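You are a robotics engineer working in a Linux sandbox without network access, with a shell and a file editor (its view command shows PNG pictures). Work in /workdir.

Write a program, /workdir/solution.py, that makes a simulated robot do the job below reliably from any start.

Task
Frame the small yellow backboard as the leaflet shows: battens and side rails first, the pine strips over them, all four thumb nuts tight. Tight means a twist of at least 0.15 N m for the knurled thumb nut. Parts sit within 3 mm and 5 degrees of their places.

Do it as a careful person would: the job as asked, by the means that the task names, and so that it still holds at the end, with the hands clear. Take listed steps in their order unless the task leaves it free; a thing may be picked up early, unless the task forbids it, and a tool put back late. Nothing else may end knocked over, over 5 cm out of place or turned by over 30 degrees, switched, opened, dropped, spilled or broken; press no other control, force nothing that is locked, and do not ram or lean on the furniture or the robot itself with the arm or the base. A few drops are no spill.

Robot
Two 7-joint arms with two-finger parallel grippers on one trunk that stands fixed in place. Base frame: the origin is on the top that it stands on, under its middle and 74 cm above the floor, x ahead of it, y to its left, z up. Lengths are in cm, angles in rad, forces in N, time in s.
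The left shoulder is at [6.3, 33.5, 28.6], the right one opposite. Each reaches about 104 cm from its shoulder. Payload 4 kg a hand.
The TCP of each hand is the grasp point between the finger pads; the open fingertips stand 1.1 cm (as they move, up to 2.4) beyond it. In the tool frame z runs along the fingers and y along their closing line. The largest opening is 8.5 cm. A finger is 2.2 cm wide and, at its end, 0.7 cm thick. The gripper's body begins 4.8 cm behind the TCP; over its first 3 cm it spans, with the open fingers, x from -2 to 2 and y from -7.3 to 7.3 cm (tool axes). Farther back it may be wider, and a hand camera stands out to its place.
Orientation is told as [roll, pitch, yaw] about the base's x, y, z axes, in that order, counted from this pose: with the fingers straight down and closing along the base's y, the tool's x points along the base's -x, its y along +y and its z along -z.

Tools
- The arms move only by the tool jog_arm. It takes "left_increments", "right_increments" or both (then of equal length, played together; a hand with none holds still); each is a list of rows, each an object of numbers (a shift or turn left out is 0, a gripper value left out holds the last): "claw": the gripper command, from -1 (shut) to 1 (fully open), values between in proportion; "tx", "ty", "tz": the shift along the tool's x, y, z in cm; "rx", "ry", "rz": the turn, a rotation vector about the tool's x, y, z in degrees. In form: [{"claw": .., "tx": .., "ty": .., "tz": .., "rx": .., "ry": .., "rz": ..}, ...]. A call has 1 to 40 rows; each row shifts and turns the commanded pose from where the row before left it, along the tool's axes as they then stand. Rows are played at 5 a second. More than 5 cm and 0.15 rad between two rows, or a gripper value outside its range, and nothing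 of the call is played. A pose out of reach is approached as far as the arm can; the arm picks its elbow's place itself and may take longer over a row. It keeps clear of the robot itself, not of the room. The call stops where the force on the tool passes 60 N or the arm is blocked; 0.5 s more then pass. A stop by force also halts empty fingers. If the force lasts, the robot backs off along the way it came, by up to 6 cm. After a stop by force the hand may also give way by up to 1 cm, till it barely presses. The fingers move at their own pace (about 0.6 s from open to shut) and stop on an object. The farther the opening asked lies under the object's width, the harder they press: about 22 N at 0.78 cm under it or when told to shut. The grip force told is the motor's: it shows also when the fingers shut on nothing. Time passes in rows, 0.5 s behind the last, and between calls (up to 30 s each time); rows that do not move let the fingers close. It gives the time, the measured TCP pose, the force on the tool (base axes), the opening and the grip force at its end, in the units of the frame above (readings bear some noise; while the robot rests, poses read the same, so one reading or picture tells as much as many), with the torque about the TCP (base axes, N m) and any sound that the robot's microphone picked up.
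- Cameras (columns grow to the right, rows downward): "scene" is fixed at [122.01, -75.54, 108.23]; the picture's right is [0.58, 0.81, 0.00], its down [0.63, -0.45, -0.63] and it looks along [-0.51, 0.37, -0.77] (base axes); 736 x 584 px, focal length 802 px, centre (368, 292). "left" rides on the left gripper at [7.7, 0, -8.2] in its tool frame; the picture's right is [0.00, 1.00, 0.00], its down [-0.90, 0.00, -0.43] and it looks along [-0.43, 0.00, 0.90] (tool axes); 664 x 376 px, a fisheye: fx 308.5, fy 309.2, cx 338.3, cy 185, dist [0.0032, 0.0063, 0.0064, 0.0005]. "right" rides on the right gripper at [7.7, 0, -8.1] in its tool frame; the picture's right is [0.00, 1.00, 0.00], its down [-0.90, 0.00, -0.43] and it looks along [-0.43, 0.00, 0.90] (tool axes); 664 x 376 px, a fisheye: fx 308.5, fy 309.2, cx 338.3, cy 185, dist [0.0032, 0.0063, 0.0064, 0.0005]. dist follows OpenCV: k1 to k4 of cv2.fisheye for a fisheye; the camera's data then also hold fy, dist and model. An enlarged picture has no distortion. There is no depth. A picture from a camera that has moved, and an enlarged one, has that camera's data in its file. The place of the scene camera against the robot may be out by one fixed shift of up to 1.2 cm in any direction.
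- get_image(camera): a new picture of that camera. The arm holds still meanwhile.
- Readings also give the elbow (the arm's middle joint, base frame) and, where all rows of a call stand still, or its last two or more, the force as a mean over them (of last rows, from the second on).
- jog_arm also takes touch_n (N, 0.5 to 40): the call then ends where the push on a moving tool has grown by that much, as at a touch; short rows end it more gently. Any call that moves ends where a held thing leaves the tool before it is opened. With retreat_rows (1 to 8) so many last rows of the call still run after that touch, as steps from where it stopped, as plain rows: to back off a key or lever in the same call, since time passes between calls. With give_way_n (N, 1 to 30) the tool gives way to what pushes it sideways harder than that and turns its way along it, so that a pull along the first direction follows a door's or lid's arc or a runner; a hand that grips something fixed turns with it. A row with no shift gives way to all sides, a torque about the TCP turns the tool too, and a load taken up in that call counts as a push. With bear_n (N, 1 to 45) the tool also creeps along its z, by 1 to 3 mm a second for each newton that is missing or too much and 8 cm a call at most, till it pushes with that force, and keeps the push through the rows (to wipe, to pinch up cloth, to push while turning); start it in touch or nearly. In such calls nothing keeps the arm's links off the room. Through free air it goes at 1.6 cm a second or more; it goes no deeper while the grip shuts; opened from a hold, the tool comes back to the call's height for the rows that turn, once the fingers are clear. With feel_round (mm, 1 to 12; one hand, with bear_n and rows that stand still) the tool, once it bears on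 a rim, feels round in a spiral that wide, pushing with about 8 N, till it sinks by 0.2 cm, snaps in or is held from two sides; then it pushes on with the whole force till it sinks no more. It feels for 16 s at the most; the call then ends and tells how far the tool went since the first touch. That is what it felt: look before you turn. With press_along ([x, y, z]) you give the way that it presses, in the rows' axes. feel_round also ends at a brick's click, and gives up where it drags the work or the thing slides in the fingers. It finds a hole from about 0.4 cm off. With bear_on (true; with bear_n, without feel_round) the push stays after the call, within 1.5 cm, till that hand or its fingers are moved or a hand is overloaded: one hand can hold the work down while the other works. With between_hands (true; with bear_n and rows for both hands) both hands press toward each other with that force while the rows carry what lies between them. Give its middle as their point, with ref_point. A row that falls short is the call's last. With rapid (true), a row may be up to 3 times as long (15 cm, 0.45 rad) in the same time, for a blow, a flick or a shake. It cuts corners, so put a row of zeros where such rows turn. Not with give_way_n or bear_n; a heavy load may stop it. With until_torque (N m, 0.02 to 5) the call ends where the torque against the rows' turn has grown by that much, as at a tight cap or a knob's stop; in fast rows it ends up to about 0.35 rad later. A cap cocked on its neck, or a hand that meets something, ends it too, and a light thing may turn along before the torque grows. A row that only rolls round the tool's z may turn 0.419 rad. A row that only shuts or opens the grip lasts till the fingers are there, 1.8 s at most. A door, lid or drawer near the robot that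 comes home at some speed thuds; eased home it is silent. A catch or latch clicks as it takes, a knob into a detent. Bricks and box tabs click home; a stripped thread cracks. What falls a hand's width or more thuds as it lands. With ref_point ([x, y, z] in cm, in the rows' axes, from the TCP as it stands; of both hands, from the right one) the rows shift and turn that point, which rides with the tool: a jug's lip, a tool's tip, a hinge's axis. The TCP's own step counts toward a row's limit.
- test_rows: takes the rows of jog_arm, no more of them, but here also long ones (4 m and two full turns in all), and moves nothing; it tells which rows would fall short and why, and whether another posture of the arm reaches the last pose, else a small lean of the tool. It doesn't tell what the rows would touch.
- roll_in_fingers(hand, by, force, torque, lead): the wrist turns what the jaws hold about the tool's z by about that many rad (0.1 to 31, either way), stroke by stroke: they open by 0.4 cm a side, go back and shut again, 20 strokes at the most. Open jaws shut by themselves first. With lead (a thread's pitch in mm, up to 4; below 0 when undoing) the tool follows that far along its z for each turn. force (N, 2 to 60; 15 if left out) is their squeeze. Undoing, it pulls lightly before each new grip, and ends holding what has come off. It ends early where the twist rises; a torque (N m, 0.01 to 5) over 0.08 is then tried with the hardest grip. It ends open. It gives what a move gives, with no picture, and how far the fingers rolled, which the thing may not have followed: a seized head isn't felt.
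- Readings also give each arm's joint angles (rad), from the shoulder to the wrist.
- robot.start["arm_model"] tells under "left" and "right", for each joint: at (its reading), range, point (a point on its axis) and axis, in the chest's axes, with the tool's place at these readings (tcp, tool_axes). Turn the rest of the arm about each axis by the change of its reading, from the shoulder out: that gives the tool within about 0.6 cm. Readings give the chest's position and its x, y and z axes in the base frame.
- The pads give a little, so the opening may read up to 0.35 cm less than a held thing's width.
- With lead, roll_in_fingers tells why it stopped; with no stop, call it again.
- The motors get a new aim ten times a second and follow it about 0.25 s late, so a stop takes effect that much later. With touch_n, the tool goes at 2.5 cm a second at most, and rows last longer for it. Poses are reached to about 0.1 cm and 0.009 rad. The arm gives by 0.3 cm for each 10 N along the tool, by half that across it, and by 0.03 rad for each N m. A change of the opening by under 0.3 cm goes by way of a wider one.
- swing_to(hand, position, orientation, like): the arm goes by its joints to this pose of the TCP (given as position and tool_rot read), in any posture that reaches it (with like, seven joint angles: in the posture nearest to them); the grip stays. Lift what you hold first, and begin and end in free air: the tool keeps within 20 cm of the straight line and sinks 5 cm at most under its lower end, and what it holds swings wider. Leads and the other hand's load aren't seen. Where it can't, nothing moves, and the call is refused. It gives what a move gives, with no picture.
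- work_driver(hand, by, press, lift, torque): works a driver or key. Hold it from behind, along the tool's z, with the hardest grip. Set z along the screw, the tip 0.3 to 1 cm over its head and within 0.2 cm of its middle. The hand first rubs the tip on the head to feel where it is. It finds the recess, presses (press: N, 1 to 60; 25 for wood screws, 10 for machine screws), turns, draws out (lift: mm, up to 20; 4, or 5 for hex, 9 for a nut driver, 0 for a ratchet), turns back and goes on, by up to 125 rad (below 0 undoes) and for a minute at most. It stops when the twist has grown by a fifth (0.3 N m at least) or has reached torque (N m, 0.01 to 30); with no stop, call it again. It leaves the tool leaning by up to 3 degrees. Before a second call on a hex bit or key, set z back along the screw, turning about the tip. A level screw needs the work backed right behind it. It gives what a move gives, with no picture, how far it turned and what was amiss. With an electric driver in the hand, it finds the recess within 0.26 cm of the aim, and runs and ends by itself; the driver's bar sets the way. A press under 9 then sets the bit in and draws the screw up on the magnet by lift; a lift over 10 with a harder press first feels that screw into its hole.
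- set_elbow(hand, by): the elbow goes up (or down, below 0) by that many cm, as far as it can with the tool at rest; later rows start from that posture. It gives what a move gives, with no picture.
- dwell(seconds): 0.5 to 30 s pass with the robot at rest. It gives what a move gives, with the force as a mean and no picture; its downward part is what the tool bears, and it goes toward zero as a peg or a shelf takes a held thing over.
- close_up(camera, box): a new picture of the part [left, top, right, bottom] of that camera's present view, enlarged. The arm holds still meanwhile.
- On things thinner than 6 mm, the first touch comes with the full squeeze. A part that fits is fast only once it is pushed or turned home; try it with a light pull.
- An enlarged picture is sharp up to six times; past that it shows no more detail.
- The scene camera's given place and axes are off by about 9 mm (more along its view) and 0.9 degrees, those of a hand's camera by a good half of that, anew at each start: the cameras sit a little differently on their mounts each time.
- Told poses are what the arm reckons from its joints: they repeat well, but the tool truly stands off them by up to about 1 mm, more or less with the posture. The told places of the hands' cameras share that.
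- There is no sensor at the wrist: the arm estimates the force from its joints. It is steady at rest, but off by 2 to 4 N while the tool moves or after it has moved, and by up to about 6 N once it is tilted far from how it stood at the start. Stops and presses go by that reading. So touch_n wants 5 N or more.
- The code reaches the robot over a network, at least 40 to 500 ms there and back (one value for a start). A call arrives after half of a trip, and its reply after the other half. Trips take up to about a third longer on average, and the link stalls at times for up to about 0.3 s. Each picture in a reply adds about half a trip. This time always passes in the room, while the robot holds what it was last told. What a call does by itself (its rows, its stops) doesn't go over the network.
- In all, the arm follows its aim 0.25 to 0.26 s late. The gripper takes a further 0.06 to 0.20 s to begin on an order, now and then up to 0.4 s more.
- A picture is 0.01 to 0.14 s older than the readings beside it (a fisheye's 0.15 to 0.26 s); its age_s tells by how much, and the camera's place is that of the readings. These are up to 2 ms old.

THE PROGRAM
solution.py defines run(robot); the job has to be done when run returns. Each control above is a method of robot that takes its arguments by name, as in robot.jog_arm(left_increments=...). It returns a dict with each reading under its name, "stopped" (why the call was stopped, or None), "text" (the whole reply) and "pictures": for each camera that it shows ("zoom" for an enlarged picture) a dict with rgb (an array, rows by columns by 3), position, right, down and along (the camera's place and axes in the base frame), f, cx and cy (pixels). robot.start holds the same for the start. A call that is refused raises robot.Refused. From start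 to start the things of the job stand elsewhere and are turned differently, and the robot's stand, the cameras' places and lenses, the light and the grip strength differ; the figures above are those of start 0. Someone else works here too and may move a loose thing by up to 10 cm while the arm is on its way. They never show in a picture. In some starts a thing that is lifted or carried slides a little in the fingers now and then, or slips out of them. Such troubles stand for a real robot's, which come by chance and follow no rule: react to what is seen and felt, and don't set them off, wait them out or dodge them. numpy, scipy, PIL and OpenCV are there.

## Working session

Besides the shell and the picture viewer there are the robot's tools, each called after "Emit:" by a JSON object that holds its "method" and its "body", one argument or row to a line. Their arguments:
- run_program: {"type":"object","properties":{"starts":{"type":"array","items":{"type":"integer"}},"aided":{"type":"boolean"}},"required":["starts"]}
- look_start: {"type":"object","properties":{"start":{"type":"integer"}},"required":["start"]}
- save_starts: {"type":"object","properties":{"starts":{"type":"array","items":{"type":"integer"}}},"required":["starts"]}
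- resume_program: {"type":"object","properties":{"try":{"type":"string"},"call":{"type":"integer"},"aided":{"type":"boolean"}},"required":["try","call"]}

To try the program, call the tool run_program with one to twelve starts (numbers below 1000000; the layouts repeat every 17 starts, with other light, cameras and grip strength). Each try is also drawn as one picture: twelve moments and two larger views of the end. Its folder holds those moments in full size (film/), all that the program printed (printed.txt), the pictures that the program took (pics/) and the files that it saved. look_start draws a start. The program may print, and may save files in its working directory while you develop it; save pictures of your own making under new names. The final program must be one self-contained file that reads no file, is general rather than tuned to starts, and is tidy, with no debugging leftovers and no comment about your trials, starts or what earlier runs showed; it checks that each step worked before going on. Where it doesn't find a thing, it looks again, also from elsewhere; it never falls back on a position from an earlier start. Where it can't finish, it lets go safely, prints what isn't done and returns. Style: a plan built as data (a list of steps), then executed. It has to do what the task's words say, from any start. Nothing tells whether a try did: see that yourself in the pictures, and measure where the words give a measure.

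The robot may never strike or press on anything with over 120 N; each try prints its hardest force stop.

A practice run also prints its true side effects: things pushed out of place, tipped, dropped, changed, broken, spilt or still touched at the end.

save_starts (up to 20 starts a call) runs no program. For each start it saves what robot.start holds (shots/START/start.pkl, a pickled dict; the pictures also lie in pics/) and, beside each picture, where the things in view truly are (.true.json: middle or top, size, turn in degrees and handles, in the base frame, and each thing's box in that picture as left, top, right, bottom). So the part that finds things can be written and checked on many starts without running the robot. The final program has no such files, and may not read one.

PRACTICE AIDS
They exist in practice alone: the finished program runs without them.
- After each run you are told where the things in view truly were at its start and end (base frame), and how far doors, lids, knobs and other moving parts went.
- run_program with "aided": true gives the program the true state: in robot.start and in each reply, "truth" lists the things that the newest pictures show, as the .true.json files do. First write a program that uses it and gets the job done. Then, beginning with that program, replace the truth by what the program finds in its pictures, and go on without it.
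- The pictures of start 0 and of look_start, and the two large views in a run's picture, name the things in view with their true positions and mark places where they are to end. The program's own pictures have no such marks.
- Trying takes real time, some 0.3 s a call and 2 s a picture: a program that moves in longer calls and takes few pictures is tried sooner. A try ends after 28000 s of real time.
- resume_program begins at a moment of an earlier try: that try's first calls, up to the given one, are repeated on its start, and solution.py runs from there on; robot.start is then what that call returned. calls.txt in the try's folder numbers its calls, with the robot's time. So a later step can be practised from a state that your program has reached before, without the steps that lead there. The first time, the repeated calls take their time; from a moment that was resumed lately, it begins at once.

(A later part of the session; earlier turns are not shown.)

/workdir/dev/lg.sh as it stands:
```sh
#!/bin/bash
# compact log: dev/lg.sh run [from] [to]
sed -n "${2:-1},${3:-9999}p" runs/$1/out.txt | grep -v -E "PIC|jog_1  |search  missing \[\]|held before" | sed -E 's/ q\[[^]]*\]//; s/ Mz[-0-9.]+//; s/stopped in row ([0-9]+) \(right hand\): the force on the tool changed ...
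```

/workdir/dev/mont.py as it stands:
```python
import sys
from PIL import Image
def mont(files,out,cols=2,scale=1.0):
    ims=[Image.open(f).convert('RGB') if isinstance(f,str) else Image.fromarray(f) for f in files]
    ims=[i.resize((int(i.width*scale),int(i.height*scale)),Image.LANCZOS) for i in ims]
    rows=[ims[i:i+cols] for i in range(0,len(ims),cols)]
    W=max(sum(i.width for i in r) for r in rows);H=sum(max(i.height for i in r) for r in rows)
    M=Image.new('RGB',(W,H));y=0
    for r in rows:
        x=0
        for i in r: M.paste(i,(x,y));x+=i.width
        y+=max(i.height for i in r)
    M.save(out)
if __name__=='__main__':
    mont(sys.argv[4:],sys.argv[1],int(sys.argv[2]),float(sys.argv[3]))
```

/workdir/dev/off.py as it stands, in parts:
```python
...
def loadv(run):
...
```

```bash
cd /workdir; W=200 dev/lg.sh 020_start264 | head -150
```

```text
#1 jog_8  [46.73,-54.27,38.1] yaw0.0 l-0.1 r0.0 d61 F[-1.,0.,1.] o8.51 t2 
#2 jog_  [46.74,-54.27,38.02] yaw0.0 l-0.0 r0.0 d61 F[-1.,0.,2.] o8.51 t4 
#3 swin {'position': [52, -26, 30], 'orientation': [0, 0, 1.5707963267948966], 'like': [0.15, 0.45, 0, 1.4, 0, 1.3, -1.7]} [51.98,-25.99,30.02] yaw89.9 l-0.0 r-0.3 d57 F[0.,-1.,2.] o8.51 t7 
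left elbow [11.9,31.1,70.2][35.96,13.99,50.02]
=== STEP 0 fit batten attempt 0 after call 3
#4 jog_2  [52.02,-20.32,29.77] yaw90.0 l0.3 r0.4 d58 F[-1.,0.,0.] o8.51 t8 
#7 jog_14  [32.04,-20.11,36.07] yaw180.2 l-8.8 r-0.4 d51 F[0.,0.,1.] o8.51 t12 
#10 jog_14  [27.42,-15.73,31.94] yaw270.1 l-0.1 r-11.0 d47 F[0.,0.,1.] o8.51 t16 
#13 jog_8  [52.01,-14.66,27.7] yaw270.1 l-0.0 r-0.3 d58 F[-1.,1.,0.] o8.51 t20 
#16 jog_14  [51.85,-20.99,33.63] yaw180.1 l10.0 r0.0 d55 F[0.,1.,1.] o8.51 t24 
#19 jog_9  [80.93,-19.87,32.47] yaw189.7 l22.2 r0.1 d72 F[-1.,2.,1.] o8.51 t27 
#22 jog_10  [77.78,-27.32,29.44] yaw130.1 l25.0 r0.0 d71 F[0.,0.,0.] o8.51 t31 
 search batten[33.,-17.06,1.88] h90.2 T0 s0.88; short strip[81.96,-17.07,1.49] h90.1 T0 s0.94; short strip[22.,-17.06,1.48] h90.1 T0 s0.95; batten[70.97,-17.01,1.85] h90.1 T0 s0.87; side rail[27.49,-1
SURVEY mount[0.187,0.258,-0.974,0.002,-0.001,-0.003] backboard[51.98,-12.55,1.78] h0.0 T0 s0.81 work board[51.91,-17.06,0.88] h0.1 T0 s0.62
  batten[33.,-17.06,1.85] h90.0 T0 s0.88
  short strip[81.98,-17.06,1.49] h90.0 T0 s0.94
  short strip[22.,-17.08,1.48] h90.0 T0 s0.95
  batten[70.97,-17.05,1.82] h90.0 T0 s0.87
  side rail[27.49,-17.06,1.81] h90.1 T0 s0.85
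  long strip[92.92,-25.24,1.46] h51.3 T5 s0.82
  long strip[11.24,-14.96,1.29] h80.2 T12 s0.84
  side rail[76.78,-23.15,1.86] h-99.8 T0 s0.75
  nut[62.95,-33.7,1.1] h-1.8 T47 s0.84
  nut[27.71,-29.07,1.53] h-1.4 T0 s0.84
  nut[70.91,-36.24,0.63] h-0.3 T0 s0.84
  nut[46.77,-34.23,1.26] h4.7 T90 s0.68
 grasp batten[70.97,-17.05,1.82] h90.0 T0 s0.87 -> c0.1 [70.97,-17.05,3.57] yaw90.0 l0.0 r-0.1 d67 o4.2 skew0 x0.0
#26 jog_8  [70.96,-16.92,16.69] yaw90.0 l-0.0 r0.2 d70 F[0.,0.,2.] o8.51 t50 
 recheck batten[70.97,-17.04,1.79] h90.0 T0 s0.96
 grasp batten[70.97,-17.04,1.79] h90.0 T0 s0.96 -> c0.0 [70.97,-17.04,3.54] yaw90.0 l-0.0 r0.0 d67 o4.2 skew0 x-0.0
#30 jog_4  [70.95,-17.04,6.56] yaw90.0 l0.2 r-0.1 d67 F[-1.,1.,1.] o4.26 t53 
#31 jog_8 {'touch_n': 9.0} [71.01,-17.05,3.51] yaw90.1 l-0.3 r-0.3 d67 F[-1.,1.,2.] o4.26 t55 
#32 jog_2  [71.01,-17.06,3.52] yaw90.0 l-0.3 r-0.3 d67 F[-1.,1.,1.] o2.39 t56 
#33 jog_8  [71.,-17.03,5.03] yaw90.0 l-0.3 r-0.3 d67 F[-1.,0.,1.] o2.39 t58 
#34 jog_2  [70.97,-17.03,6.57] yaw90.0 l-0.3 r-0.3 d67 F[0.,0.,0.] o2.39 t59 
 held [0.,0.04,1.8] rot[-0.3,0.7,0.1] s0.98 handy=True
#37 jog_17  [52.07,-7.22,9.72] yaw180.0 l-1.3 r-0.1 d55 F[-1.,0.,0.] o2.39 t64 
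 held [-0.03,0.04,1.85] rot[-0.4,0.5,0.1] s0.84 handy=True
 line_up [52.06,-3.68,4.5] yaw180.1 l-0.6 r-0.2 d55 vs board [52.03,-3.71,4.51] s0.89
#40 jog_8  [52.05,-3.68,9.01] yaw179.9 l-0.2 r-0.1 d56 F[0.,0.,0.] o2.39 t67 
#41 jog_16 {'touch_n': 15.0} [52.04,-3.62,4.43] yaw180.0 l-0.2 r-0.2 d55 F[-1.,-1.,3.] o2.39 t71 
#42 jog_2  [52.05,-3.64,4.21] yaw180.0 l-0.2 r-0.2 d55 F[0.,0.,1.] o3.88 t72 
#43 jog_4  [52.01,-3.66,8.27] yaw180.0 l-0.2 r-0.2 d56 F[-1.,1.,1.] o3.88 t74 
#44 jog_7  [53.3,-12.61,26.56] yaw180.0 l-0.1 r-0.2 d59 F[0.,0.,1.] o8.51 t75 
 overlook backboard[51.98,-12.55,1.74] h0.0 T0 s0.68
 SIGHT batten[51.98,-3.67,2.6] h-0.0 T1 s0.91 gap0.00 err[0.,0.08,-0.02,0.02,0.,0.]
=== STEP 1 fit batten attempt 0 after call 46
 grasp batten[33.,-17.06,1.85] h90.0 T0 s0.88 -> c0.2 [33.,-17.06,3.6] yaw270.0 l-0.0 r-0.0 d32 o4.2 skew0 x0.0
#48 jog_14  [33.06,-17.14,16.59] yaw270.0 l-0.0 r0.3 d37 F[0.,0.,1.] o8.51 t80 
 recheck batten[32.99,-17.04,1.78] h90.0 T0 s0.97; side rail[27.48,-17.04,1.78] h90.0 T0 s0.92
 grasp batten[32.99,-17.04,1.78] h90.0 T0 s0.97 -> c0.0 [32.99,-17.04,3.53] yaw270.0 l-0.0 r0.0 d32 o4.2 skew0 x0.0
#52 set_ {'by': 15} [33.07,-17.11,16.57] yaw269.9 l-0.0 r0.2 d37 F[0.,1.,1.] o8.51 t82 
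#53 jog_4  [32.96,-17.,6.51] yaw270.2 l-0.0 r-0.1 d33 F[-1.,0.,1.] o4.26 t84 
#54 jog_7 {'touch_n': 9.0} [32.96,-17.05,3.51] yaw270.2 l-0.0 r0.0 d32 F[0.,0.,2.] o4.26 t86 
#55 jog_2  [33.06,-17.07,3.56] yaw270.2 l-0.1 r-0.0 d32 F[0.,1.,1.] o2.39 t87 
#56 jog_7  [33.05,-17.09,5.] yaw270.2 l-0.0 r0.0 d32 F[0.,0.,1.] o2.39 t89 
#57 jog_2  [33.03,-17.07,6.52] yaw270.2 l-0.0 r0.0 d33 F[0.,1.,0.] o2.39 t90 
 held [0.13,-0.01,1.93] rot[0.,1.8,0.2] s0.82 handy=True
#60 jog_17  [51.92,-17.78,9.78] yaw180.3 l-1.8 r0.2 d51 F[0.,-1.,1.] o2.39 t95 
 held [0.08,0.05,1.78] rot[0.,-0.4,0.1] s0.85 handy=True
 line_up [51.9,-21.29,4.46] yaw179.8 l0.4 r0.1 d48 vs board [51.89,-21.3,4.44] s0.79
#63 jog_8  [51.97,-21.32,8.96] yaw179.8 l0.4 r-0.1 d49 F[0.,0.,2.] o2.39 t99 
#64 jog_2  [51.85,-21.26,9.04] yaw179.9 l0.1 r0.4 d49 F[0.,0.,1.] o2.39 t100 
#65 jog_2  [51.97,-21.3,9.01] yaw179.9 l0.3 r-0.1 d49 F[0.,0.,1.] o2.39 t100 
#66 jog_2  [51.78,-21.24,8.95] yaw179.9 l0.8 r0.1 d48 F[0.,0.,1.] o2.39 t102 
#67 jog_2  [51.89,-21.3,9.06] yaw179.8 l0.3 r-0.1 d49 F[0.,0.,0.] o2.39 t102 
#68 jog_16 {'touch_n': 15.0} [51.86,-21.29,6.24] yaw179.5 l0.7 r-0.0 d48 F[0.,1.,2.] o2.39 t106 TOUCH13
#69 jog_8 {'bear_n': 18.0, 'feel_round': 3.0} [51.85,-21.33,4.35] yaw179.9 l-6.2 r0.0 d51 F[0.,0.,2.] o2.39 t109 the right tool went since the first touch: [-0.01, -0.01, -1.89] | stopped in row 8 (ri
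#70 jog_2  [51.84,-21.33,4.33] yaw179.9 l-6.1 r-0.0 d51 F[1.,0.,1.] o3.88 t110 
#71 jog_4  [51.9,-21.36,8.4] yaw179.9 l-6.1 r-0.0 d52 F[-1.,0.,0.] o3.88 t111 
#72 jog_7  [53.23,-12.45,26.47] yaw179.8 l-0.1 r0.1 d59 F[0.,-1.,1.] o8.51 t113 
 overlook backboard[51.82,-12.54,1.76] h-0.3 T0 s0.76
 SIGHT batten[51.72,-21.38,2.63] h-0.1 T0 s0.92 gap-0.02 err[-0.06,-0.04,-0.03,0.,0.,0.]
=== STEP 2 fit side rail attempt 0 after call 74
 grasp side rail[27.48,-17.04,1.78] h90.0 T0 s0.92 -> c0.2 [27.48,-17.04,3.53] yaw270.0 l0.0 r-0.0 d27 o4.2 skew0 x0.0
#76 jog_14  [27.56,-17.17,16.44] yaw269.9 l-0.0 r0.3 d33 F[-1.,0.,1.] o8.51 t118 
 recheck short strip[22.01,-17.06,1.48] h90.0 T0 s0.94; side rail[27.53,-17.08,1.76] h89.9 T0 s0.86
 grasp side rail[27.53,-17.08,1.76] h89.9 T0 s0.86 -> c0.0 [27.53,-17.08,3.51] yaw269.9 l0.0 r0.0 d27 o4.2 skew0 x0.0
#80 jog_4  [27.39,-17.08,6.48] yaw270.2 l-0.1 r-0.0 d28 F[0.,0.,2.] o4.14 t120 
#81 jog_7 {'touch_n': 9.0} [27.55,-17.03,3.6] yaw270.2 l-0.1 r0.1 d27 F[0.,0.,2.] o4.14 t122 
#82 jog_2  [27.66,-17.06,3.58] yaw269.8 l-0.1 r0.1 d28 F[0.,0.,1.] o2.39 t124 
#83 jog_8  [27.65,-17.05,5.09] yaw269.8 l-0.0 r0.1 d28 F[1.,0.,0.] o2.39 t126 
#84 jog_2  [27.59,-17.06,6.54] yaw269.8 l-0.1 r0.1 d28 F[1.,0.,1.] o2.39 t127 
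 held [0.06,0.03,1.78] rot[0.1,0.1,0.5] s0.92 handy=True
#87 jog_26  [42.75,-12.32,9.61] yaw90.6 l-0.3 r0.1 d44 F[-1.,0.,0.] o2.39 t134 
 held [0.11,0.02,1.82] rot[0.1,0.,0.3] s0.94 handy=True
 line_up [39.03,-12.4,4.52] yaw90.0 l0.0 r0.1 d40 vs board [39.05,-12.36,4.49] s0.79
#90 jog_11  [38.96,-12.38,7.84] yaw89.6 l0.1 r0.3 d40 F[0.,0.,2.] o2.39 t137 
#91 jog_2  [39.06,-12.45,7.81] yaw90.1 l0.1 r0.3 d40 F[-1.,1.,2.] o2.39 t138 
#92 jog_2  [39.05,-12.44,7.8] yaw90.1 l-0.2 r-0.4 d40 F[0.,0.,1.] o2.39 t139 
#93 jog_20 {'touch_n': 15.0} [39.08,-12.4,4.47] yaw90.0 l-0.1 r-0.1 d39 F[-2.,0.,9.] o2.39 t144 
#94 jog_2  [39.06,-12.42,4.48] yaw90.0 l-0.1 r-0.2 d39 F[-1.,1.,1.] o3.88 t146 
#95 jog_4  [39.03,-12.36,8.12] yaw90.0 l-0.1 r-0.3 d40 F[0.,0.,0.] o3.88 t147 
#96 set_ {'by': 15} [39.05,-12.35,8.1] yaw90.0 l-0.1 r-0.3 d40 F[0.,0.,0.] o3.88 t148 
#97 jog_8  [51.85,-13.92,26.57] yaw89.9 l-0.0 r0.1 d58 F[1.,0.,1.] o8.47 t150 
 overlook backboard[51.81,-12.55,1.82] h-0.3 T0 s0.75
 SIGHT side rail[39.1,-12.52,2.79] h88.9 T2 s0.88 gap0.34 err[-0.04,-0.09,0.05,0.01,-0.04,-0.01]
=== STEP 3 fit side rail attempt 0 after call 99
 grasp side rail[76.78,-23.15,1.86] h-99.8 T0 s0.75 -> c0.0 [76.78,-23.15,3.61] yaw80.2 l-0.0 r-0.1 d72 o3.6 skew0 x-0.0
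#101 set_ {'by': 15} [51.83,-13.89,26.56] yaw90.0 l-0.0 r0.1 d58 F[0.,0.,1.] o8.47 t153 
#102 jog_9  [75.7,-23.34,16.57] yaw80.0 l-0.2 r0.0 d73 F[0.,1.,1.] o8.47 t155 
 recheck short strip[81.96,-17.04,1.48] h90.0 T0 s0.93; side rail[76.76,-23.14,1.78] h-99.8 T0 s0.85
 grasp side rail[76.76,-23.14,1.78] h-99.8 T0 s0.85 -> c0.0 [76.76,-23.14,3.53] yaw80.2 l0.0 r-0.0 d72 o3.6 skew0 x-0.0
#106 jog_4  [76.74,-23.23,6.56] yaw80.5 l0.5 r-0.1 d72 F[0.,-1.,1.] o3.61 t158 
#107 jog_8 {'touch_n': 9.0} [76.74,-23.13,3.46] yaw79.9 l-0.1 r0.3 d72 F[-1.,0.,1.] o3.61 t160 
#108 jog_2  [76.75,-23.11,3.48] yaw79.9 l-0.2 r0.2 d72 F[0.,0.,1.] o2.39 t161 
#109 jog_8  [76.83,-23.03,4.98] yaw79.9 l-0.1 r0.2 d72 F[0.,1.,1.] o2.39 t163 
#110 jog_2  [76.8,-23.17,6.54] yaw79.9 l-0.1 r0.2 d72 F[0.,1.,0.] o2.39 t164 
 held [0.06,0.02,1.64] rot[0.4,0.2,-0.1] s0.94 handy=True
#113 jog_13  [61.01,-12.58,9.5] yaw89.6 l-0.5 r0.5 d60 F[0.,1.,1.] o2.39 t168 
 held [0.03,0.01,1.67] rot[0.4,0.2,-0.1] s0.96 handy=True
 line_up [64.62,-12.59,4.35] yaw89.5 l-0.2 r0.5 d63 vs board [64.63,-12.6,4.38] s0.80
#116 jog_11  [64.61,-12.62,7.63] yaw89.6 l-0.2 r0.1 d63 F[1.,1.,2.] o2.39 t172 
#117 jog_20 {'touch_n': 15.0} [64.61,-12.53,4.38] yaw89.8 l-0.2 r0.3 d63 F[-2.,0.,8.] o2.39 t177 
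#118 jog_2  [64.6,-12.53,4.37] yaw89.8 l-0.2 r0.3 d63 F[-1.,0.,2.] o3.88 t178 
#119 jog_4  [64.61,-12.56,8.] yaw89.8 l-0.2 r0.3 d63 F[0.,0.,0.] o3.88 t180 
#120 jog_8  [51.74,-13.77,26.61] yaw89.4 l-0.0 r0.1 d58 F[0.,0.,0.] o8.51 t182 
 overlook backboard[51.86,-12.54,1.81] h-0.2 T0 s0.70
 SIGHT side rail[64.57,-12.58,2.76] h90.2 T1 s0.88 gap0.20 err[0.01,0.09,0.07,-0.01,-0.02,0.01]
=== STEP 4 fit short strip attempt 0 after call 122
 grasp short strip[22.01,-17.06,1.48] h90.0 T0 s0.94 -> c0.5 [22.01,-16.69,3.68] yaw90.0 l10.0 r0.0 d28 o4.2 skew0 x-0.0
#124 jog_9  [21.99,-14.79,16.41] yaw90.0 l10.3 r-0.4 d34 F[0.,0.,1.] o8.51 t186 
 recheck short strip[22.01,-16.98,1.49] h90.0 T0 s0.98
 grasp short strip[22.01,-16.98,1.49] h90.0 T0 s0.98 -> c0.4 [22.01,-16.61,3.7] yaw90.0 l10.0 r-0.0 d28 o4.2 skew0 x-0.0
#128 jog_4  [21.96,-16.66,6.59] yaw90.0 l10.0 r0.2 d28 F[1.,1.,0.] o4.26 t188 
#129 jog_7 {'touch_n': 9.0} [22.1,-16.61,3.72] yaw90.0 l9.9 r0.2 d28 F[0.,0.,1.] o4.26 t191 
#130 jog_2  [22.09,-16.57,3.73] yaw90.2 l10.1 r-0.2 d28 F[0.,0.,1.] o2.39 t192 
#131 jog_8  [22.09,-16.55,5.27] yaw90.2 l10.0 r-0.2 d28 F[-1.,-1.,1.] o2.39 t194 
#132 jog_2  [22.08,-16.55,6.76] yaw90.3 l10.0 r-0.2 d28 F[0.,-1.,0.] o2.39 t195 
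 held [0.08,0.03,2.3] rot[0.,-10.3,0.1] s0.96 handy=True
#135 jog_14  [42.67,-12.06,9.82] yaw89.8 l10.1 r-0.1 d47 F[0.,-2.,1.] o2.39 t199 
 held [0.09,0.,2.29] rot[0.,-10.4,0.2] s0.97 handy=True
 line_up [39.07,-12.02,6.44] yaw89.9 l10.4 r0.0 d43 vs board [39.06,-12.01,6.46] s0.73
#138 jog_8  [39.02,-12.02,9.21] yaw90.2 l10.6 r0.2 d44 F[1.,1.,0.] o2.39 t203 
#139 jog_2  [39.12,-12.05,9.2] yaw89.7 l10.1 r-0.1 d44 F[1.,1.,0.] o2.39 t204 
#140 jog_2  [39.02,-11.96,9.2] yaw89.8 l10.6 r0.2 d44 F[1.,0.,0.] o2.39 t205 
#141 jog_2  [39.12,-12.03,9.17] yaw89.7 l10.5 r0.2 d44 F[1.,1.,0.] o2.39 t206 
#142 jog_2  [39.03,-12.02,9.24] yaw90.2 l10.1 r-0.1 d44 F[1.,0.,0.] o2.39 t206 
#143 jog_2  [39.12,-12.05,9.11] yaw89.7 l10.6 r0.1 d44 F[0.,0.,0.] o2.39 t208 
#144 jog_10 {'touch_n': 15.0} [39.09,-11.94,6.41] yaw89.8 l10.3 r-0.0 d43 F[-2.,-2.,7.] o2.39 t210 
#145 jog_2  [39.09,-11.95,6.41] yaw89.8 l10.3 r-0.0 d43 F[0.,0.,1.] o3.88 t212 
#146 jog_4  [39.09,-11.86,10.25] yaw89.8 l10.2 r0.0 d44 F[0.,0.,0.] o3.88 t213 
#147 jog_7  [51.95,-13.87,26.49] yaw89.8 l0.2 r0.5 d58 F[0.,0.,0.] o8.51 t215 
 overlook backboard[51.81,-12.5,1.78] h-0.2 T0 s0.65
 SIGHT short strip[39.04,-12.41,4.12] h89.6 T1 s0.90 gap-0.04 err[0.06,-0.03,-0.07,0.01,0.,0.]
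=== STEP 5 fit short strip attempt 0 after call 149
 grasp short strip[81.96,-17.04,1.48] h90.0 T0 s0.93 -> c4.0 [81.54,-17.04,3.84] yaw90.0 l-0.0 r-10.0 d72 o4.2 skew0 x0.0
#151 jog_9  [79.59,-17.15,16.78] yaw90.0 l-0.1 r-10.0 d72 F[0.,0.,2.] o8.51 t219 
 recheck short strip[81.97,-17.06,1.49] h90.0 T0 s0.97
 grasp short strip[81.97,-17.06,1.49] h90.0 T0 s0.97 -> c4.0 [81.55,-17.06,3.85] yaw90.0 l-0.0 r-10.0 d72 o4.2 skew0 x0.0
```

```bash
cd /workdir; n=$(grep -n "fingers missed" runs/020_start264/out.txt | head -1 | cut -d: -f1); grep -n -E "STEP|!!" runs/020_start264/out.txt | sed -n 7,40p; W=190 dev/lg.sh 020_start264 $((n-30)) $((n+120))
```

```text
250:=== STEP 6 fit long strip attempt 0 after call 174
261: !! pick the fingers missed the long strip
262: !! carry_out the fingers missed the long strip
263:=== STEP 6 fit long strip attempt 1 after call 182
320: !! set_down there is no clear way for the hand
321: !! carry_out there is no clear way for the hand
322:=== STEP 6 fit long strip attempt 2 after call 225
323: !! set_down there is no clear way for the hand
380: !! set_down there is no clear way for the hand
381: !! carry_out there is no clear way for the hand
382:=== STEP 6 fit long strip attempt 3 after call 269
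383: !! set_down there is no clear way for the hand
440: !! set_down there is no clear way for the hand
441: !! carry_out there is no clear way for the hand
442:=== STEP 6 fit long strip attempt 4 after call 313
443: !! set_down there is no clear way for the hand
501: !! set_down there is no clear way for the hand
502: !! carry_out there is no clear way for the hand
503:=== STEP 6 fit long strip attempt 5 after call 358
504: !! set_down there is no clear way for the hand
561: !! set_down there is no clear way for the hand
562: !! carry_out there is no clear way for the hand
563:=== STEP 6 fit long strip attempt 6 after call 402
564: !! set_down there is no clear way for the hand
658:=== STEP 7 fit long strip attempt 0 after call 473
713:=== STEP 8 fit nut attempt 0 after call 514
759:=== STEP 9 fit nut attempt 0 after call 550
828:=== STEP 10 fit nut attempt 0 after call 605
891:=== STEP 11 fit nut attempt 0 after call 654
959:=== STEP 12 tighten nut attempt 0 after call 708
973:=== STEP 13 tighten nut attempt 0 after call 719
987:=== STEP 14 tighten nut attempt 0 after call 730
1002:=== STEP 15 tighten nut attempt 0 after call 742
 held [0.04,0.03,2.48] rot[-0.3,-0.4,-0.3] s0.82 handy=True
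#162 jog_14  [61.04,-12.49,10.04] yaw89.5 l-0.0 r-0.2 d60 F[-2.,1.,0.] o2.43 t232 
 held [0.04,0.02,2.49] rot[-0.4,-0.5,-0.3] s0.82 handy=True
 line_up [64.6,-12.53,6.65] yaw89.5 l0.3 r-0.4 d63 vs board [64.62,-12.51,6.66] s0.77
#165 jog_8  [64.65,-12.51,9.39] yaw89.5 l0.3 r-0.6 d63 F[-1.,-1.,1.] o2.43 t235 
#166 jog_2  [64.54,-12.51,9.37] yaw89.5 l0.1 r-0.1 d63 F[0.,0.,1.] o2.43 t236 
#167 jog_2  [64.63,-12.57,9.47] yaw89.5 l0.1 r-0.2 d63 F[0.,0.,1.] o2.43 t237 
#168 jog_11 {'touch_n': 15.0} [64.59,-12.53,7.52] yaw89.7 l0.6 r-0.8 d63 F[-1.,0.,-3.] o2.43 t239 TOUCH10
#169 jog_8 {'bear_n': 18.0, 'feel_round': 3.0} [64.73,-12.47,6.43] yaw88.6 l0.7 r0.2 d63 F[-6.,-2.,10.] o2.39 t256 the right tool went since the first touch: [0.01, 0.05, -0.63]
#170 jog_2  [64.72,-12.42,6.33] yaw88.6 l0.7 r0.2 d63 F[0.,0.,1.] o3.88 t258 
#171 jog_4  [64.7,-12.46,9.68] yaw88.6 l0.7 r0.2 d64 F[-1.,1.,0.] o3.88 t260 
#172 jog_7  [51.82,-13.83,26.6] yaw88.6 l0.1 r-0.2 d57 F[0.,1.,1.] o8.51 t262 
 overlook backboard[51.9,-12.26,1.76] h-1.5 T0 s0.65
 SIGHT short strip[64.73,-12.53,4.1] h88.5 T0 s0.87 gap-0.03 err[0.07,-0.04,-0.06,0.01,0.,0.]
=== STEP 6 fit long strip attempt 0 after call 174
 grasp long strip[11.24,-14.96,1.29] h80.2 T12 s0.84 -> c4.3 [11.22,-14.41,3.8] yaw255.8 l-17.2 r2.8 d29 o4.2 skew-3 x0.2
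#176 jog_24  [11.44,-11.22,16.36] yaw256.3 l-16.9 r2.5 d36 F[1.,1.,0.] o8.51 t269 
 recheck long strip[11.29,-14.94,1.29] h80.0 T13 s0.91
 grasp long strip[11.29,-14.94,1.29] h80.0 T13 s0.91 -> c4.1 [11.26,-14.38,3.8] yaw255.6 l-17.2 r3.0 d29 o4.2 skew-3 x0.2
#180 jog_4  [11.14,-14.43,6.76] yaw255.3 l-17.5 r3.3 d30 F[1.,0.,0.] o4.26 t272 
#181 jog_7 {'touch_n': 9.0} [11.2,-14.34,3.86] yaw255.8 l-17.4 r3.0 d29 F[1.,1.,1.] o4.26 t274 
#182 jog_2  [11.21,-14.33,3.84] yaw255.8 l-17.4 r3.0 d29 F[1.,1.,1.] o0.00 t275 
 !! pick the fingers missed the long strip
 !! carry_out the fingers missed the long strip
=== STEP 6 fit long strip attempt 1 after call 182
#183 jog_2  [11.21,-14.34,3.84] yaw255.8 l-17.4 r3.0 d29 F[1.,1.,1.] o3.38 t277 
#184 jog_6  [11.02,-14.29,8.86] yaw255.8 l-17.4 r3.0 d30 F[0.,1.,-1.] o3.38 t278 
#185 jog_23  [52.,-26.06,29.98] yaw89.9 l-0.3 r-0.2 d57 F[-1.,1.,0.] o8.51 t284 
#186 swin {'position': [52, -26, 30], 'orientation': [0, 0, 1.5707963267948966], 'like': [0.15, 0.45, 0, 1.4, 0, 1.3, -1.7]} [52.01,-26.03,30.01] yaw90.0 l0.3 r-0.1 d57 F[0.,1.,0.] o8.51 t28
#187 jog_4  [51.84,-13.49,26.58] yaw89.9 l-0.1 r-0.2 d58 F[-1.,0.,0.] o8.51 t287 
 overlook backboard[51.92,-12.25,1.8] h-1.4 T0 s0.81
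 SIGHT none
#190 jog_4  [55.16,-22.5,27.85] yaw78.1 l-0.1 r0.3 d59 F[0.,0.,1.] o8.51 t289 
#193 jog_14  [33.76,-20.11,34.06] yaw168.0 l-8.9 r-0.0 d50 F[0.,0.,1.] o8.51 t294 
#196 jog_14  [27.35,-17.26,29.93] yaw258.0 l-0.2 r-10.9 d44 F[0.,-1.,1.] o8.51 t298 
#199 jog_8  [51.92,-16.55,25.74] yaw258.0 l-0.0 r-0.4 d56 F[0.,0.,2.] o8.51 t301 
#202 jog_14  [53.51,-21.71,31.64] yaw168.1 l10.3 r0.1 d55 F[1.,0.,0.] o8.51 t305 
#205 jog_9  [82.4,-20.94,30.5] yaw178.0 l21.7 r0.0 d73 F[0.,2.,0.] o8.51 t308 
#208 jog_10  [78.14,-29.27,27.18] yaw117.9 l25.0 r-0.1 d73 F[-1.,0.,-1.] o8.51 t312 
 search long strip[92.91,-25.25,1.45] h51.3 T6 s0.81; long strip[5.61,-20.64,0.61] h82.6 T0 s0.83; nut[62.93,-33.7,1.08] h25.4 T45 s0.84; nut[27.71,-29.05,1.51] h1.6 T0 s0.94; nut[70.91,-36.
SURVEY mount[0.187,0.258,-0.974,0.002,-0.001,-0.003] backboard[51.92,-12.25,1.8] h-1.4 T0 s0.81 work board[51.93,-17.04,0.87] h0.1 T0 s0.72
  long strip[92.91,-25.25,1.45] h51.3 T6 s0.81
  long strip[5.61,-20.64,0.61] h82.6 T0 s0.83
  nut[62.93,-33.7,1.08] h25.4 T45 s0.84
  nut[27.71,-29.05,1.51] h1.6 T0 s0.94
  nut[70.91,-36.23,0.64] h0.0 T0 s0.89
  nut[46.74,-34.23,1.27] h5.1 T88 s0.72
 grasp long strip[5.61,-20.64,0.61] h82.6 T0 s0.83 -> c4.7 [6.16,-18.03,3.08] yaw262.7 l-20.0 r-5.0 d26 o4.2 skew-2 x-1.7
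#212 jog_23  [7.55,-14.55,15.3] yaw262.8 l-20.0 r-4.8 d33 F[0.,0.,0.] o8.51 t334 
 recheck long strip[5.62,-20.6,0.58] h82.6 T0 s0.93
 grasp long strip[5.62,-20.6,0.58] h82.6 T0 s0.93 -> c4.7 [6.17,-18.,3.05] yaw262.7 l-20.0 r-5.0 d26 o4.2 skew-2 x-1.7
#216 set_ {'by': 15} [7.59,-14.53,15.32] yaw262.6 l-20.0 r-4.8 d33 F[0.,0.,0.] o8.51 t336 
#217 jog_29  [6.27,-17.98,6.05] yaw262.7 l-20.1 r-5.1 d26 F[0.,1.,1.] o4.14 t343 
#218 jog_2  [6.51,-17.96,6.09] yaw262.7 l-19.9 r-5.1 d26 F[-1.,1.,1.] o4.14 t344 
#219 jog_8 {'touch_n': 9.0} [6.16,-18.05,3.09] yaw262.8 l-20.0 r-5.1 d26 F[0.,0.,0.] o4.14 t346 
#220 jog_2  [6.16,-18.05,3.08] yaw262.8 l-20.0 r-5.1 d26 F[0.,0.,0.] o2.43 t347 
#221 jog_8  [6.14,-18.07,4.58] yaw262.7 l-20.0 r-5.1 d26 F[0.,0.,-1.] o2.43 t350 
#222 jog_6  [6.11,-18.03,7.47] yaw262.5 l-19.9 r-5.2 d27 F[-1.,0.,-1.] o2.39 t351 
 held [-1.35,0.01,3.63] rot[-0.3,29.8,0.] s0.86 handy=False
 !! set_down there is no clear way for the hand
 !! carry_out there is no clear way for the hand
=== STEP 6 fit long strip attempt 2 after call 225
 !! set_down there is no clear way for the hand
#227 jog_6 {'touch_n': 6.0} [6.16,-18.09,5.66] yaw262.8 l-20.0 r-5.1 d26 F[0.,1.,0.] o2.39 t355 
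#228 jog_2  [6.16,-18.08,5.66] yaw262.8 l-20.0 r-5.1 d26 F[0.,1.,0.] o3.76 t356 
#229 jog_9  [6.53,-17.05,10.42] yaw262.8 l-19.9 r-5.0 d29 F[0.,0.,-1.] o3.76 t358 
#230 jog_24  [52.04,-26.06,29.95] yaw89.6 l0.1 r0.2 d57 F[-1.,0.,2.] o8.51 t364 
#231 swin {'position': [52, -26, 30], 'orientation': [0, 0, 1.5707963267948966], 'like': [0.15, 0.45, 0, 1.4, 0, 1.3, -1.7]} [51.99,-26.,30.02] yaw89.8 l0.1 r0.2 d57 F[-1.,0.,1.] o8.51 t366 
#232 jog_4  [51.86,-13.55,26.58] yaw90.2 l-0.0 r-0.2 d58 F[-1.,0.,1.] o8.51 t367 
 overlook backboard[51.9,-12.25,1.79] h-1.4 T0 s0.80
 SIGHT none
#235 jog_2  [53.42,-18.5,27.86] yaw102.1 l-0.1 r-0.2 d58 F[-1.,0.,0.] o8.51 t369 
#238 jog_14  [35.29,-19.86,34.19] yaw191.9 l-9.1 r0.1 d52 F[-1.,1.,1.] o8.51 t373 
#241 jog_14  [32.1,-13.81,29.9] yaw281.9 l-0.0 r-11.1 d49 F[0.,0.,2.] o8.51 t378 
#244 set_ {'by': 15} [32.08,-13.8,29.92] yaw281.8 l-0.0 r-11.1 d49 F[0.,-1.,1.] o8.51 t380 
#245 jog_8  [56.61,-12.41,25.84] yaw282.0 l0.1 r-0.1 d62 F[0.,1.,1.] o8.51 t382 
#248 jog_14  [55.,-20.36,31.6] yaw192.3 l10.2 r0.1 d56 F[0.,1.,1.] o8.51 t387 
#251 jog_9  [82.03,-18.86,30.36] yaw201.8 l21.5 r-0.2 d73 F[0.,1.,1.] o8.51 t390 
#254 jog_10  [80.25,-25.79,27.4] yaw141.7 l25.4 r-0.1 d71 F[0.,1.,0.] o8.51 t394 
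 search long strip[92.88,-25.22,1.49] h51.3 T6 s0.84; long strip[5.65,-20.35,0.6] h79.6 T0 s0.89; nut[46.71,-34.21,1.26] h4.1 T90 s0.76; nut[62.93,-33.71,1.08] h0.4 T45 s0.81; nut[27.69,-29.
SURVEY mount[0.187,0.258,-0.974,0.002,-0.001,-0.003] backboard[51.91,-12.26,1.8] h-1.4 T0 s0.79 work board[51.91,-17.04,0.85] h0.1 T0 s0.73
  long strip[92.88,-25.22,1.49] h51.3 T6 s0.84
  long strip[5.65,-20.35,0.6] h79.6 T0 s0.89
  nut[46.71,-34.21,1.26] h4.1 T90 s0.76
  nut[62.93,-33.71,1.08] h0.4 T45 s0.81
  nut[27.69,-29.08,1.47] h1.0 T0 s0.94
  nut[70.9,-36.23,0.65] h-0.0 T0 s0.92
 grasp long strip[5.65,-20.35,0.6] h79.6 T0 s0.89 -> c4.0 [6.34,-17.78,3.08] yaw259.6 l-20.0 r-5.0 d26 o4.2 skew-2 x-1.7
#258 jog_22  [7.93,-14.39,15.58] yaw259.8 l-19.7 r-4.9 d33 F[1.,0.,1.] o8.51 t414 
 recheck long strip[5.68,-20.31,0.57] h79.6 T0 s0.93
 grasp long strip[5.68,-20.31,0.57] h79.6 T0 s0.93 -> c3.9 [6.36,-17.74,3.05] yaw259.6 l-20.0 r-5.0 d26 o4.2 skew-2 x-1.7
#262 jog_4  [6.53,-17.84,6.06] yaw259.6 l-20.0 r-5.1 d26 F[0.,-1.,1.] o4.22 t417 
#263 jog_8 {'touch_n': 9.0} [6.45,-17.7,2.98] yaw259.6 l-19.9 r-5.0 d26 F[0.,-1.,0.] o4.22 t419 
#264 jog_2  [6.44,-17.7,2.98] yaw259.6 l-20.0 r-5.0 d26 F[0.,-1.,0.] o2.43 t420 
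#265 jog_8  [6.35,-17.72,4.48] yaw259.6 l-19.9 r-5.0 d26 F[0.,0.,-1.] o2.43 t422 
#266 jog_6  [6.38,-17.67,7.32] yaw259.5 l-19.9 r-5.2 d27 F[-1.,1.,-3.] o2.39 t424 
 held [-1.57,-0.02,3.26] rot[0.3,28.3,0.4] s0.73 handy=False
 !! set_down there is no clear way for the hand
 !! carry_out there is no clear way for the hand
```

```bash
cd /workdir; W=190 dev/lg.sh 020_start264 545 660 | grep -v -E "^#(4[0-3][0-9]) " ; ls runs/020_start264 runs/020_start264/film | head -40; cat dev/off.py dev/t7.py
```

```text
#390 jog_22  [8.69,-13.79,15.55] yaw251.3 l-20.0 r-4.9 d34 F[-1.,0.,0.] o8.47 t629 
 recheck long strip[5.64,-19.43,0.58] h71.4 T0 s0.93
 grasp long strip[5.64,-19.43,0.58] h71.4 T0 s0.93 -> c3.9 [6.69,-16.98,3.05] yaw251.4 l-20.0 r-5.0 d26 o4.2 skew-2 x-1.7
#394 set_ {'by': 15} [8.72,-13.8,15.53] yaw251.2 l-20.0 r-5.0 d34 F[-1.,0.,1.] o8.47 t631 
#395 jog_4  [6.89,-17.06,6.07] yaw251.7 l-20.0 r-5.0 d27 F[1.,-1.,2.] o4.14 t632 
#396 jog_8 {'touch_n': 9.0} [6.71,-16.96,2.99] yaw251.2 l-20.0 r-5.0 d26 F[1.,0.,2.] o4.14 t635 
#397 jog_2  [6.71,-16.96,3.] yaw251.3 l-20.0 r-5.1 d26 F[1.,0.,2.] o2.43 t636 
#398 jog_8  [6.67,-16.95,4.48] yaw251.2 l-19.9 r-5.0 d26 F[0.,1.,0.] o2.43 t638 
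#399 jog_6  [6.7,-16.89,7.44] yaw250.8 l-20.2 r-5.4 d27 F[-4.,1.,0.] o2.39 t640 
 held [-1.51,0.01,3.47] rot[0.,28.,0.6] s0.92 handy=False
 !! set_down there is no clear way for the hand
 !! carry_out there is no clear way for the hand
=== STEP 6 fit long strip attempt 6 after call 402
 !! set_down there is no clear way for the hand
 overlook backboard[51.92,-12.26,1.79] h-1.4 T0 s0.80
 SIGHT none
 search long strip[92.9,-25.28,1.45] h51.3 T5 s0.84; long strip[5.57,-19.24,0.59] h68.5 T0 s0.89; nut[27.69,-29.09,1.46] h0.2 T0 s0.92; nut[62.94,-33.7,1.09] h-0.2 T46 s0.83; nut[70.93,-36.2
SURVEY mount[0.187,0.258,-0.974,0.002,-0.001,-0.003] backboard[51.91,-12.26,1.8] h-1.4 T0 s0.80 work board[51.9,-17.04,0.84] h0.1 T0 s0.72
  long strip[92.9,-25.28,1.45] h51.3 T5 s0.84
  long strip[5.57,-19.24,0.59] h68.5 T0 s0.89
  nut[27.69,-29.09,1.46] h0.2 T0 s0.92
  nut[62.94,-33.7,1.09] h-0.2 T46 s0.83
  nut[70.93,-36.25,0.62] h0.5 T0 s0.92
  nut[46.71,-34.22,1.27] h4.7 T89 s0.68
 grasp long strip[5.57,-19.24,0.59] h68.5 T0 s0.89 -> c3.4 [6.54,-16.77,2.87] yaw248.5 l-20.0 r-0.0 d27 o4.2 skew0 x-1.7
 recheck long strip[5.6,-19.2,0.59] h68.6 T0 s0.94
 grasp long strip[5.6,-19.2,0.59] h68.6 T0 s0.94 -> c3.3 [6.57,-16.72,2.87] yaw248.6 l-20.0 r-0.0 d27 o4.2 skew0 x-1.7
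#440 jog_4  [6.47,-16.75,5.93] yaw248.5 l-20.2 r0.0 d27 F[0.,1.,1.] o4.26 t700 
#441 jog_8 {'touch_n': 9.0} [6.59,-16.73,2.83] yaw248.5 l-20.3 r0.0 d27 F[-1.,0.,2.] o4.26 t702 
#442 jog_2  [6.59,-16.72,2.85] yaw248.5 l-19.9 r-0.0 d27 F[0.,0.,2.] o2.39 t704 
#443 jog_8  [6.59,-16.74,4.34] yaw248.4 l-19.8 r0.0 d27 F[0.,0.,0.] o2.39 t706 
#444 jog_6  [6.65,-16.64,7.32] yaw248.1 l-19.9 r-0.1 d28 F[-2.,1.,-1.] o2.39 t707 
 held [-1.64,0.01,3.21] rot[0.1,25.5,0.3] s0.96 handy=False
#448 jog_11  [26.36,-9.65,5.94] yaw210.2 l-25.9 r0.2 d44 F[0.,0.,1.] o2.39 t712 
#449 jog_7 {'touch_n': 6.0} [26.31,-9.56,3.74] yaw210.2 l-25.5 r0.4 d44 F[-1.,0.,2.] o2.39 t714 
#450 jog_2  [26.3,-9.57,3.75] yaw210.4 l-25.1 r0.1 d44 F[0.,0.,1.] o3.80 t715 
#451 jog_9  [27.48,-8.89,8.46] yaw210.4 l-25.0 r0.1 d46 F[-1.,0.,0.] o3.80 t717 
 set down long strip[23.85,-11.02,1.5] h30.1 T0 s0.94
 grasp long strip[23.85,-11.02,1.5] h30.1 T0 s0.94 -> c0.0 [23.85,-11.02,3.55] yaw210.1 l-0.0 r0.0 d29 o4.2 skew0 x0.0
#453 jog_6  [23.81,-11.,16.53] yaw210.0 l-0.1 r0.1 d34 F[0.,0.,0.] o8.51 t719 
 recheck long strip[23.87,-11.08,1.45] h29.6 T0 s0.98
 grasp long strip[23.87,-11.08,1.45] h29.6 T0 s0.98 -> c0.0 [23.87,-11.08,3.5] yaw209.6 l-0.0 r0.0 d29 o4.2 skew0 x0.0
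#457 jog_4  [23.76,-11.11,6.48] yaw209.5 l-0.2 r0.1 d30 F[-2.,1.,2.] o4.14 t722 
#458 jog_7 {'touch_n': 9.0} [23.87,-11.03,3.47] yaw209.5 l-0.2 r0.1 d29 F[-1.,0.,1.] o4.14 t724 
#459 jog_2  [23.87,-11.04,3.46] yaw209.5 l-0.2 r0.1 d29 F[-1.,0.,1.] o2.39 t725 
#460 jog_8  [23.97,-11.01,4.99] yaw209.5 l-0.1 r0.1 d29 F[-2.,1.,1.] o2.39 t727 
#461 jog_2  [23.94,-11.05,6.58] yaw209.5 l-0.1 r0.1 d30 F[-1.,1.,0.] o2.39 t728 
 held [0.01,0.05,1.99] rot[0.1,-0.1,-0.1] s0.96 handy=True
#464 jog_16  [52.04,-6.92,9.51] yaw178.4 l-0.0 r-0.1 d54 F[-1.,1.,1.] o2.39 t733 
 held [0.06,0.03,2.07] rot[0.1,0.2,0.] s0.94 handy=True
 line_up [52.06,-3.38,6.3] yaw178.6 l-0.3 r0.3 d56 vs board [52.07,-3.42,6.25] s0.71
#467 jog_11  [52.05,-3.38,7.81] yaw178.5 l-0.3 r0.4 d56 F[0.,1.,1.] o2.39 t737 
#468 jog_15 {'touch_n': 15.0} [52.05,-3.41,6.31] yaw178.5 l-0.2 r0.3 d56 F[-3.,-1.,8.] o2.39 t740 
#469 jog_2  [52.03,-3.4,6.31] yaw178.5 l-0.2 r0.4 d56 F[-1.,0.,1.] o3.88 t742 
#470 jog_4  [52.1,-3.37,9.92] yaw178.5 l-0.2 r0.4 d56 F[-1.,0.,2.] o3.88 t743 
#471 jog_7  [53.28,-12.34,26.58] yaw178.5 l0.1 r0.2 d59 F[0.,1.,0.] o8.51 t745 
 overlook backboard[51.88,-12.26,1.8] h-1.5 T0 s0.76
 SIGHT long strip[52.19,-3.55,4.5] h-1.6 T0 s0.89 gap0.34 err[0.08,-0.09,0.3,-0.01,0.,0.]
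=== STEP 7 fit long strip attempt 0 after call 473
 grasp long strip[92.9,-25.28,1.45] h51.3 T5 s0.84 -> c4.8 [92.32,-25.9,3.76] yaw227.3 l45.9 r-0.2 d72 o4.2 skew-4 x-0.9
#475 jog_15  [87.05,-31.64,13.25] yaw226.6 l46.1 r-0.8 d68 F[0.,2.,2.] o8.51 t750 
runs/020_start264:
calls.txt
film
film.png
out.txt
pics
printed.txt
solution.py
state122.pkl
state149.pkl
state174.pkl
state182.pkl
state225.pkl
state269.pkl
state313.pkl
state358.pkl
state402.pkl
state46.pkl
state473.pkl
state514.pkl
state550.pkl
state605.pkl
state654.pkl
state708.pkl
state719.pkl
state730.pkl
state74.pkl
state742.pkl
state99.pkl
views.pkl

runs/020_start264/film:
00_0s.png
01_60s.png
02_99s.png
03_160s.png
04_223s.png
05_367s.png
06_511s.png
07_740s.png
import sys,pickle,json,time,numpy as np,cv2
sys.path.insert(0,'/workdir/dev')
from core import *
import core
from mont import mont
DOWN_=np.diag([-1.,1,-1])
def toolpose(s,h='right'): return frame(Rotation.from_euler('xyz',s[h+'_tool_rot']).as_matrix()@DOWN_,s[h+'_position'])
def load(run,mount=None):
    mount=np.eye(4) if mount is None else mount
    L=pickle.load(open(run+'/log.pkl','rb'))
    V=[]
    for l in L:
        if l['cam']=='right' and l['box'] is not None:
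            v=View(l['pic'],toolpose(l['state']),l['state']['right_opening'],mount); v.rgb=l['pic']['rgb']; V.append(v)
    return V,mount
NM={'small yellow backboard':'backboard','yellow frame batten':'batten','brown side rail':'side rail','short pine cover strip':'short strip','long pine cover strip':'long strip','knurled thumb nut':'nut','picture frame leaflet':'leaf','frame work board':'work'}
def truth(start):
    t=json.load(open(f'/workdir/shots/{start%17}/pics/000_scene.true.json'))['things']
    return [(NM[x['name']],np.array(x['centre']),x['yaw'],x['tilt']) for x in t]
def draw(v,things,scale=1,others=(),boxes=False):
    im=cv2.resize(v.rgb,None,fx=scale,fy=scale,interpolation=cv2.INTER_CUBIC)
    for t in things:
        m=v.match(t,0.15,others)
        if m is None: continue
        for p,w in zip(v.pixels(m.seen),m.weights):
            cv2.circle(im,(int((p[0]+.5)*scale),int((p[1]+.5)*scale)),1,(0,0,255) if w>.4 else (255,0,0),-1)
    if boxes:
        for T,h in v.gripper:
            P=v.pixels(apply(invert(v.pose)@T,SIGNS*h))*scale
            for i in range(8):
                for j in (1,2,4):
                    if not i&j and abs(P[[i,i|j]]).max()<5000: cv2.line(im,tuple(P[i].astype(int)),tuple(P[i|j].astype(int)),(0,255,0),1)
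    return im
STARTS=[17,19,20,21,22,24,26,28,29,30,31,32]
def loadv(run):
    L=pickle.load(open(f'/workdir/runs/{run}/views.pkl','rb')); V=[]
    class Lazy(list):
        def __getitem__(s,i):
            l=list.__getitem__(s,i)
            pic=dict(l['pic'],rgb=cv2.imdecode(l['pic']['rgb'],1)[...,::-1].copy())
            v=View(pic,l['tool'],l['opening'],l['mount'].copy()); v.rgb=pic['rgb']; v.call=l['call']; v.opening=l['opening']; return v
    return Lazy(L)
from off import *
import glob
class R: start={}
def job_of(run,k=0):
    f=sorted(glob.glob(f'/workdir/runs/{run}/state*.pkl'),key=lambda f:int(f.split('state')[-1][:-4]))[k]
    d=pickle.load(open(f,'rb')); j=Job(R()); sh=BACKBOARD; j.done=[PLAN[i] for i in d['done']]
    for st in j.done[:12]: sh=sh.joined(SHAPES[st.kind],slot(st))
    j.board=Thing('backboard',sh,d['board'],1); j.work_board=Thing('work board',WORK_BOARD,d['wb'],1)
    j.loose=[Thing(k,SHAPES[k],p,s) for k,p,s in d['loose']]; j.hand.readings={'right_position':[52,-20,25],'right_tool_rot':[0,0,2.6]}; return j
def show(j,p,n=6):
    print(p.kind,p.place.round(1),'h%.0f T%.0f'%(heading(p.pose),tilt(p.pose)))
    for g in itertools.islice(j.grasps(p),n):
        q=posture(g.pose)[0]; sk=(heading(g.pose@g.held)-heading(p.pose)+90)%180-90
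        print(f'   c{g.cost:.1f} x{g.held[0,3]:.1f},{g.held[2,3]:.1f} y{(q[3]+q[1])%360:.0f} l{q[4]:.0f} r{q[5]:.0f} d{q[6]:.0f} sk{sk:.0f} o{g.opening} left{levelled(p,g.held)[2]:.0f}')
if __name__=='__main__':
    j=job_of('016_start79',-6); show(j,j.loose[0])
    j=job_of('016_start79',-5); show(j,j.loose[0])
    j=job_of('016_start70',5)
    for p in j.loose:
        if p.kind=='long strip': show(j,p,8)
    j=job_of('013_start57',5)
    for p in j.loose:
        if p.kind=='long strip': show(j,p,8)
```

```bash
cd /workdir/dev; cat > t16.py <<'E'
from off import *
V=loadv('020_start264')
import re
L=open('/workdir/runs/020_start264/out.txt').read().split('\n')
pics={int(l.split()[0][1:]):int(l.split()[-1]) for l in L if ' PIC ' in l}
ks=[k for k in pics if 190<=k<=226]; print(ks)
ims=[cv2.resize(V[pics[k]].rgb,None,fx=0.7,fy=0.7) for k in (198,214,224)]
h=max(i.shape[0] for i in ims)
ims=[np.pad(i,((0,h-i.shape[0]),(0,4),(0,0))) for i in ims]
f=cv2.imread('/workdir/runs/020_start264/film/05_367s.png')[...,::-1]; f=cv2.resize(f,None,fx=h/f.shape[0],fy=h/f.shape[0])[:h]
cv2.imwrite('/workdir/runs/tmp/v.png',np.hstack(ims+[f])[...,::-1])
E
python3 t16.py
```

```text
[192, 195, 198, 201, 204, 207, 210, 214, 224]
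```

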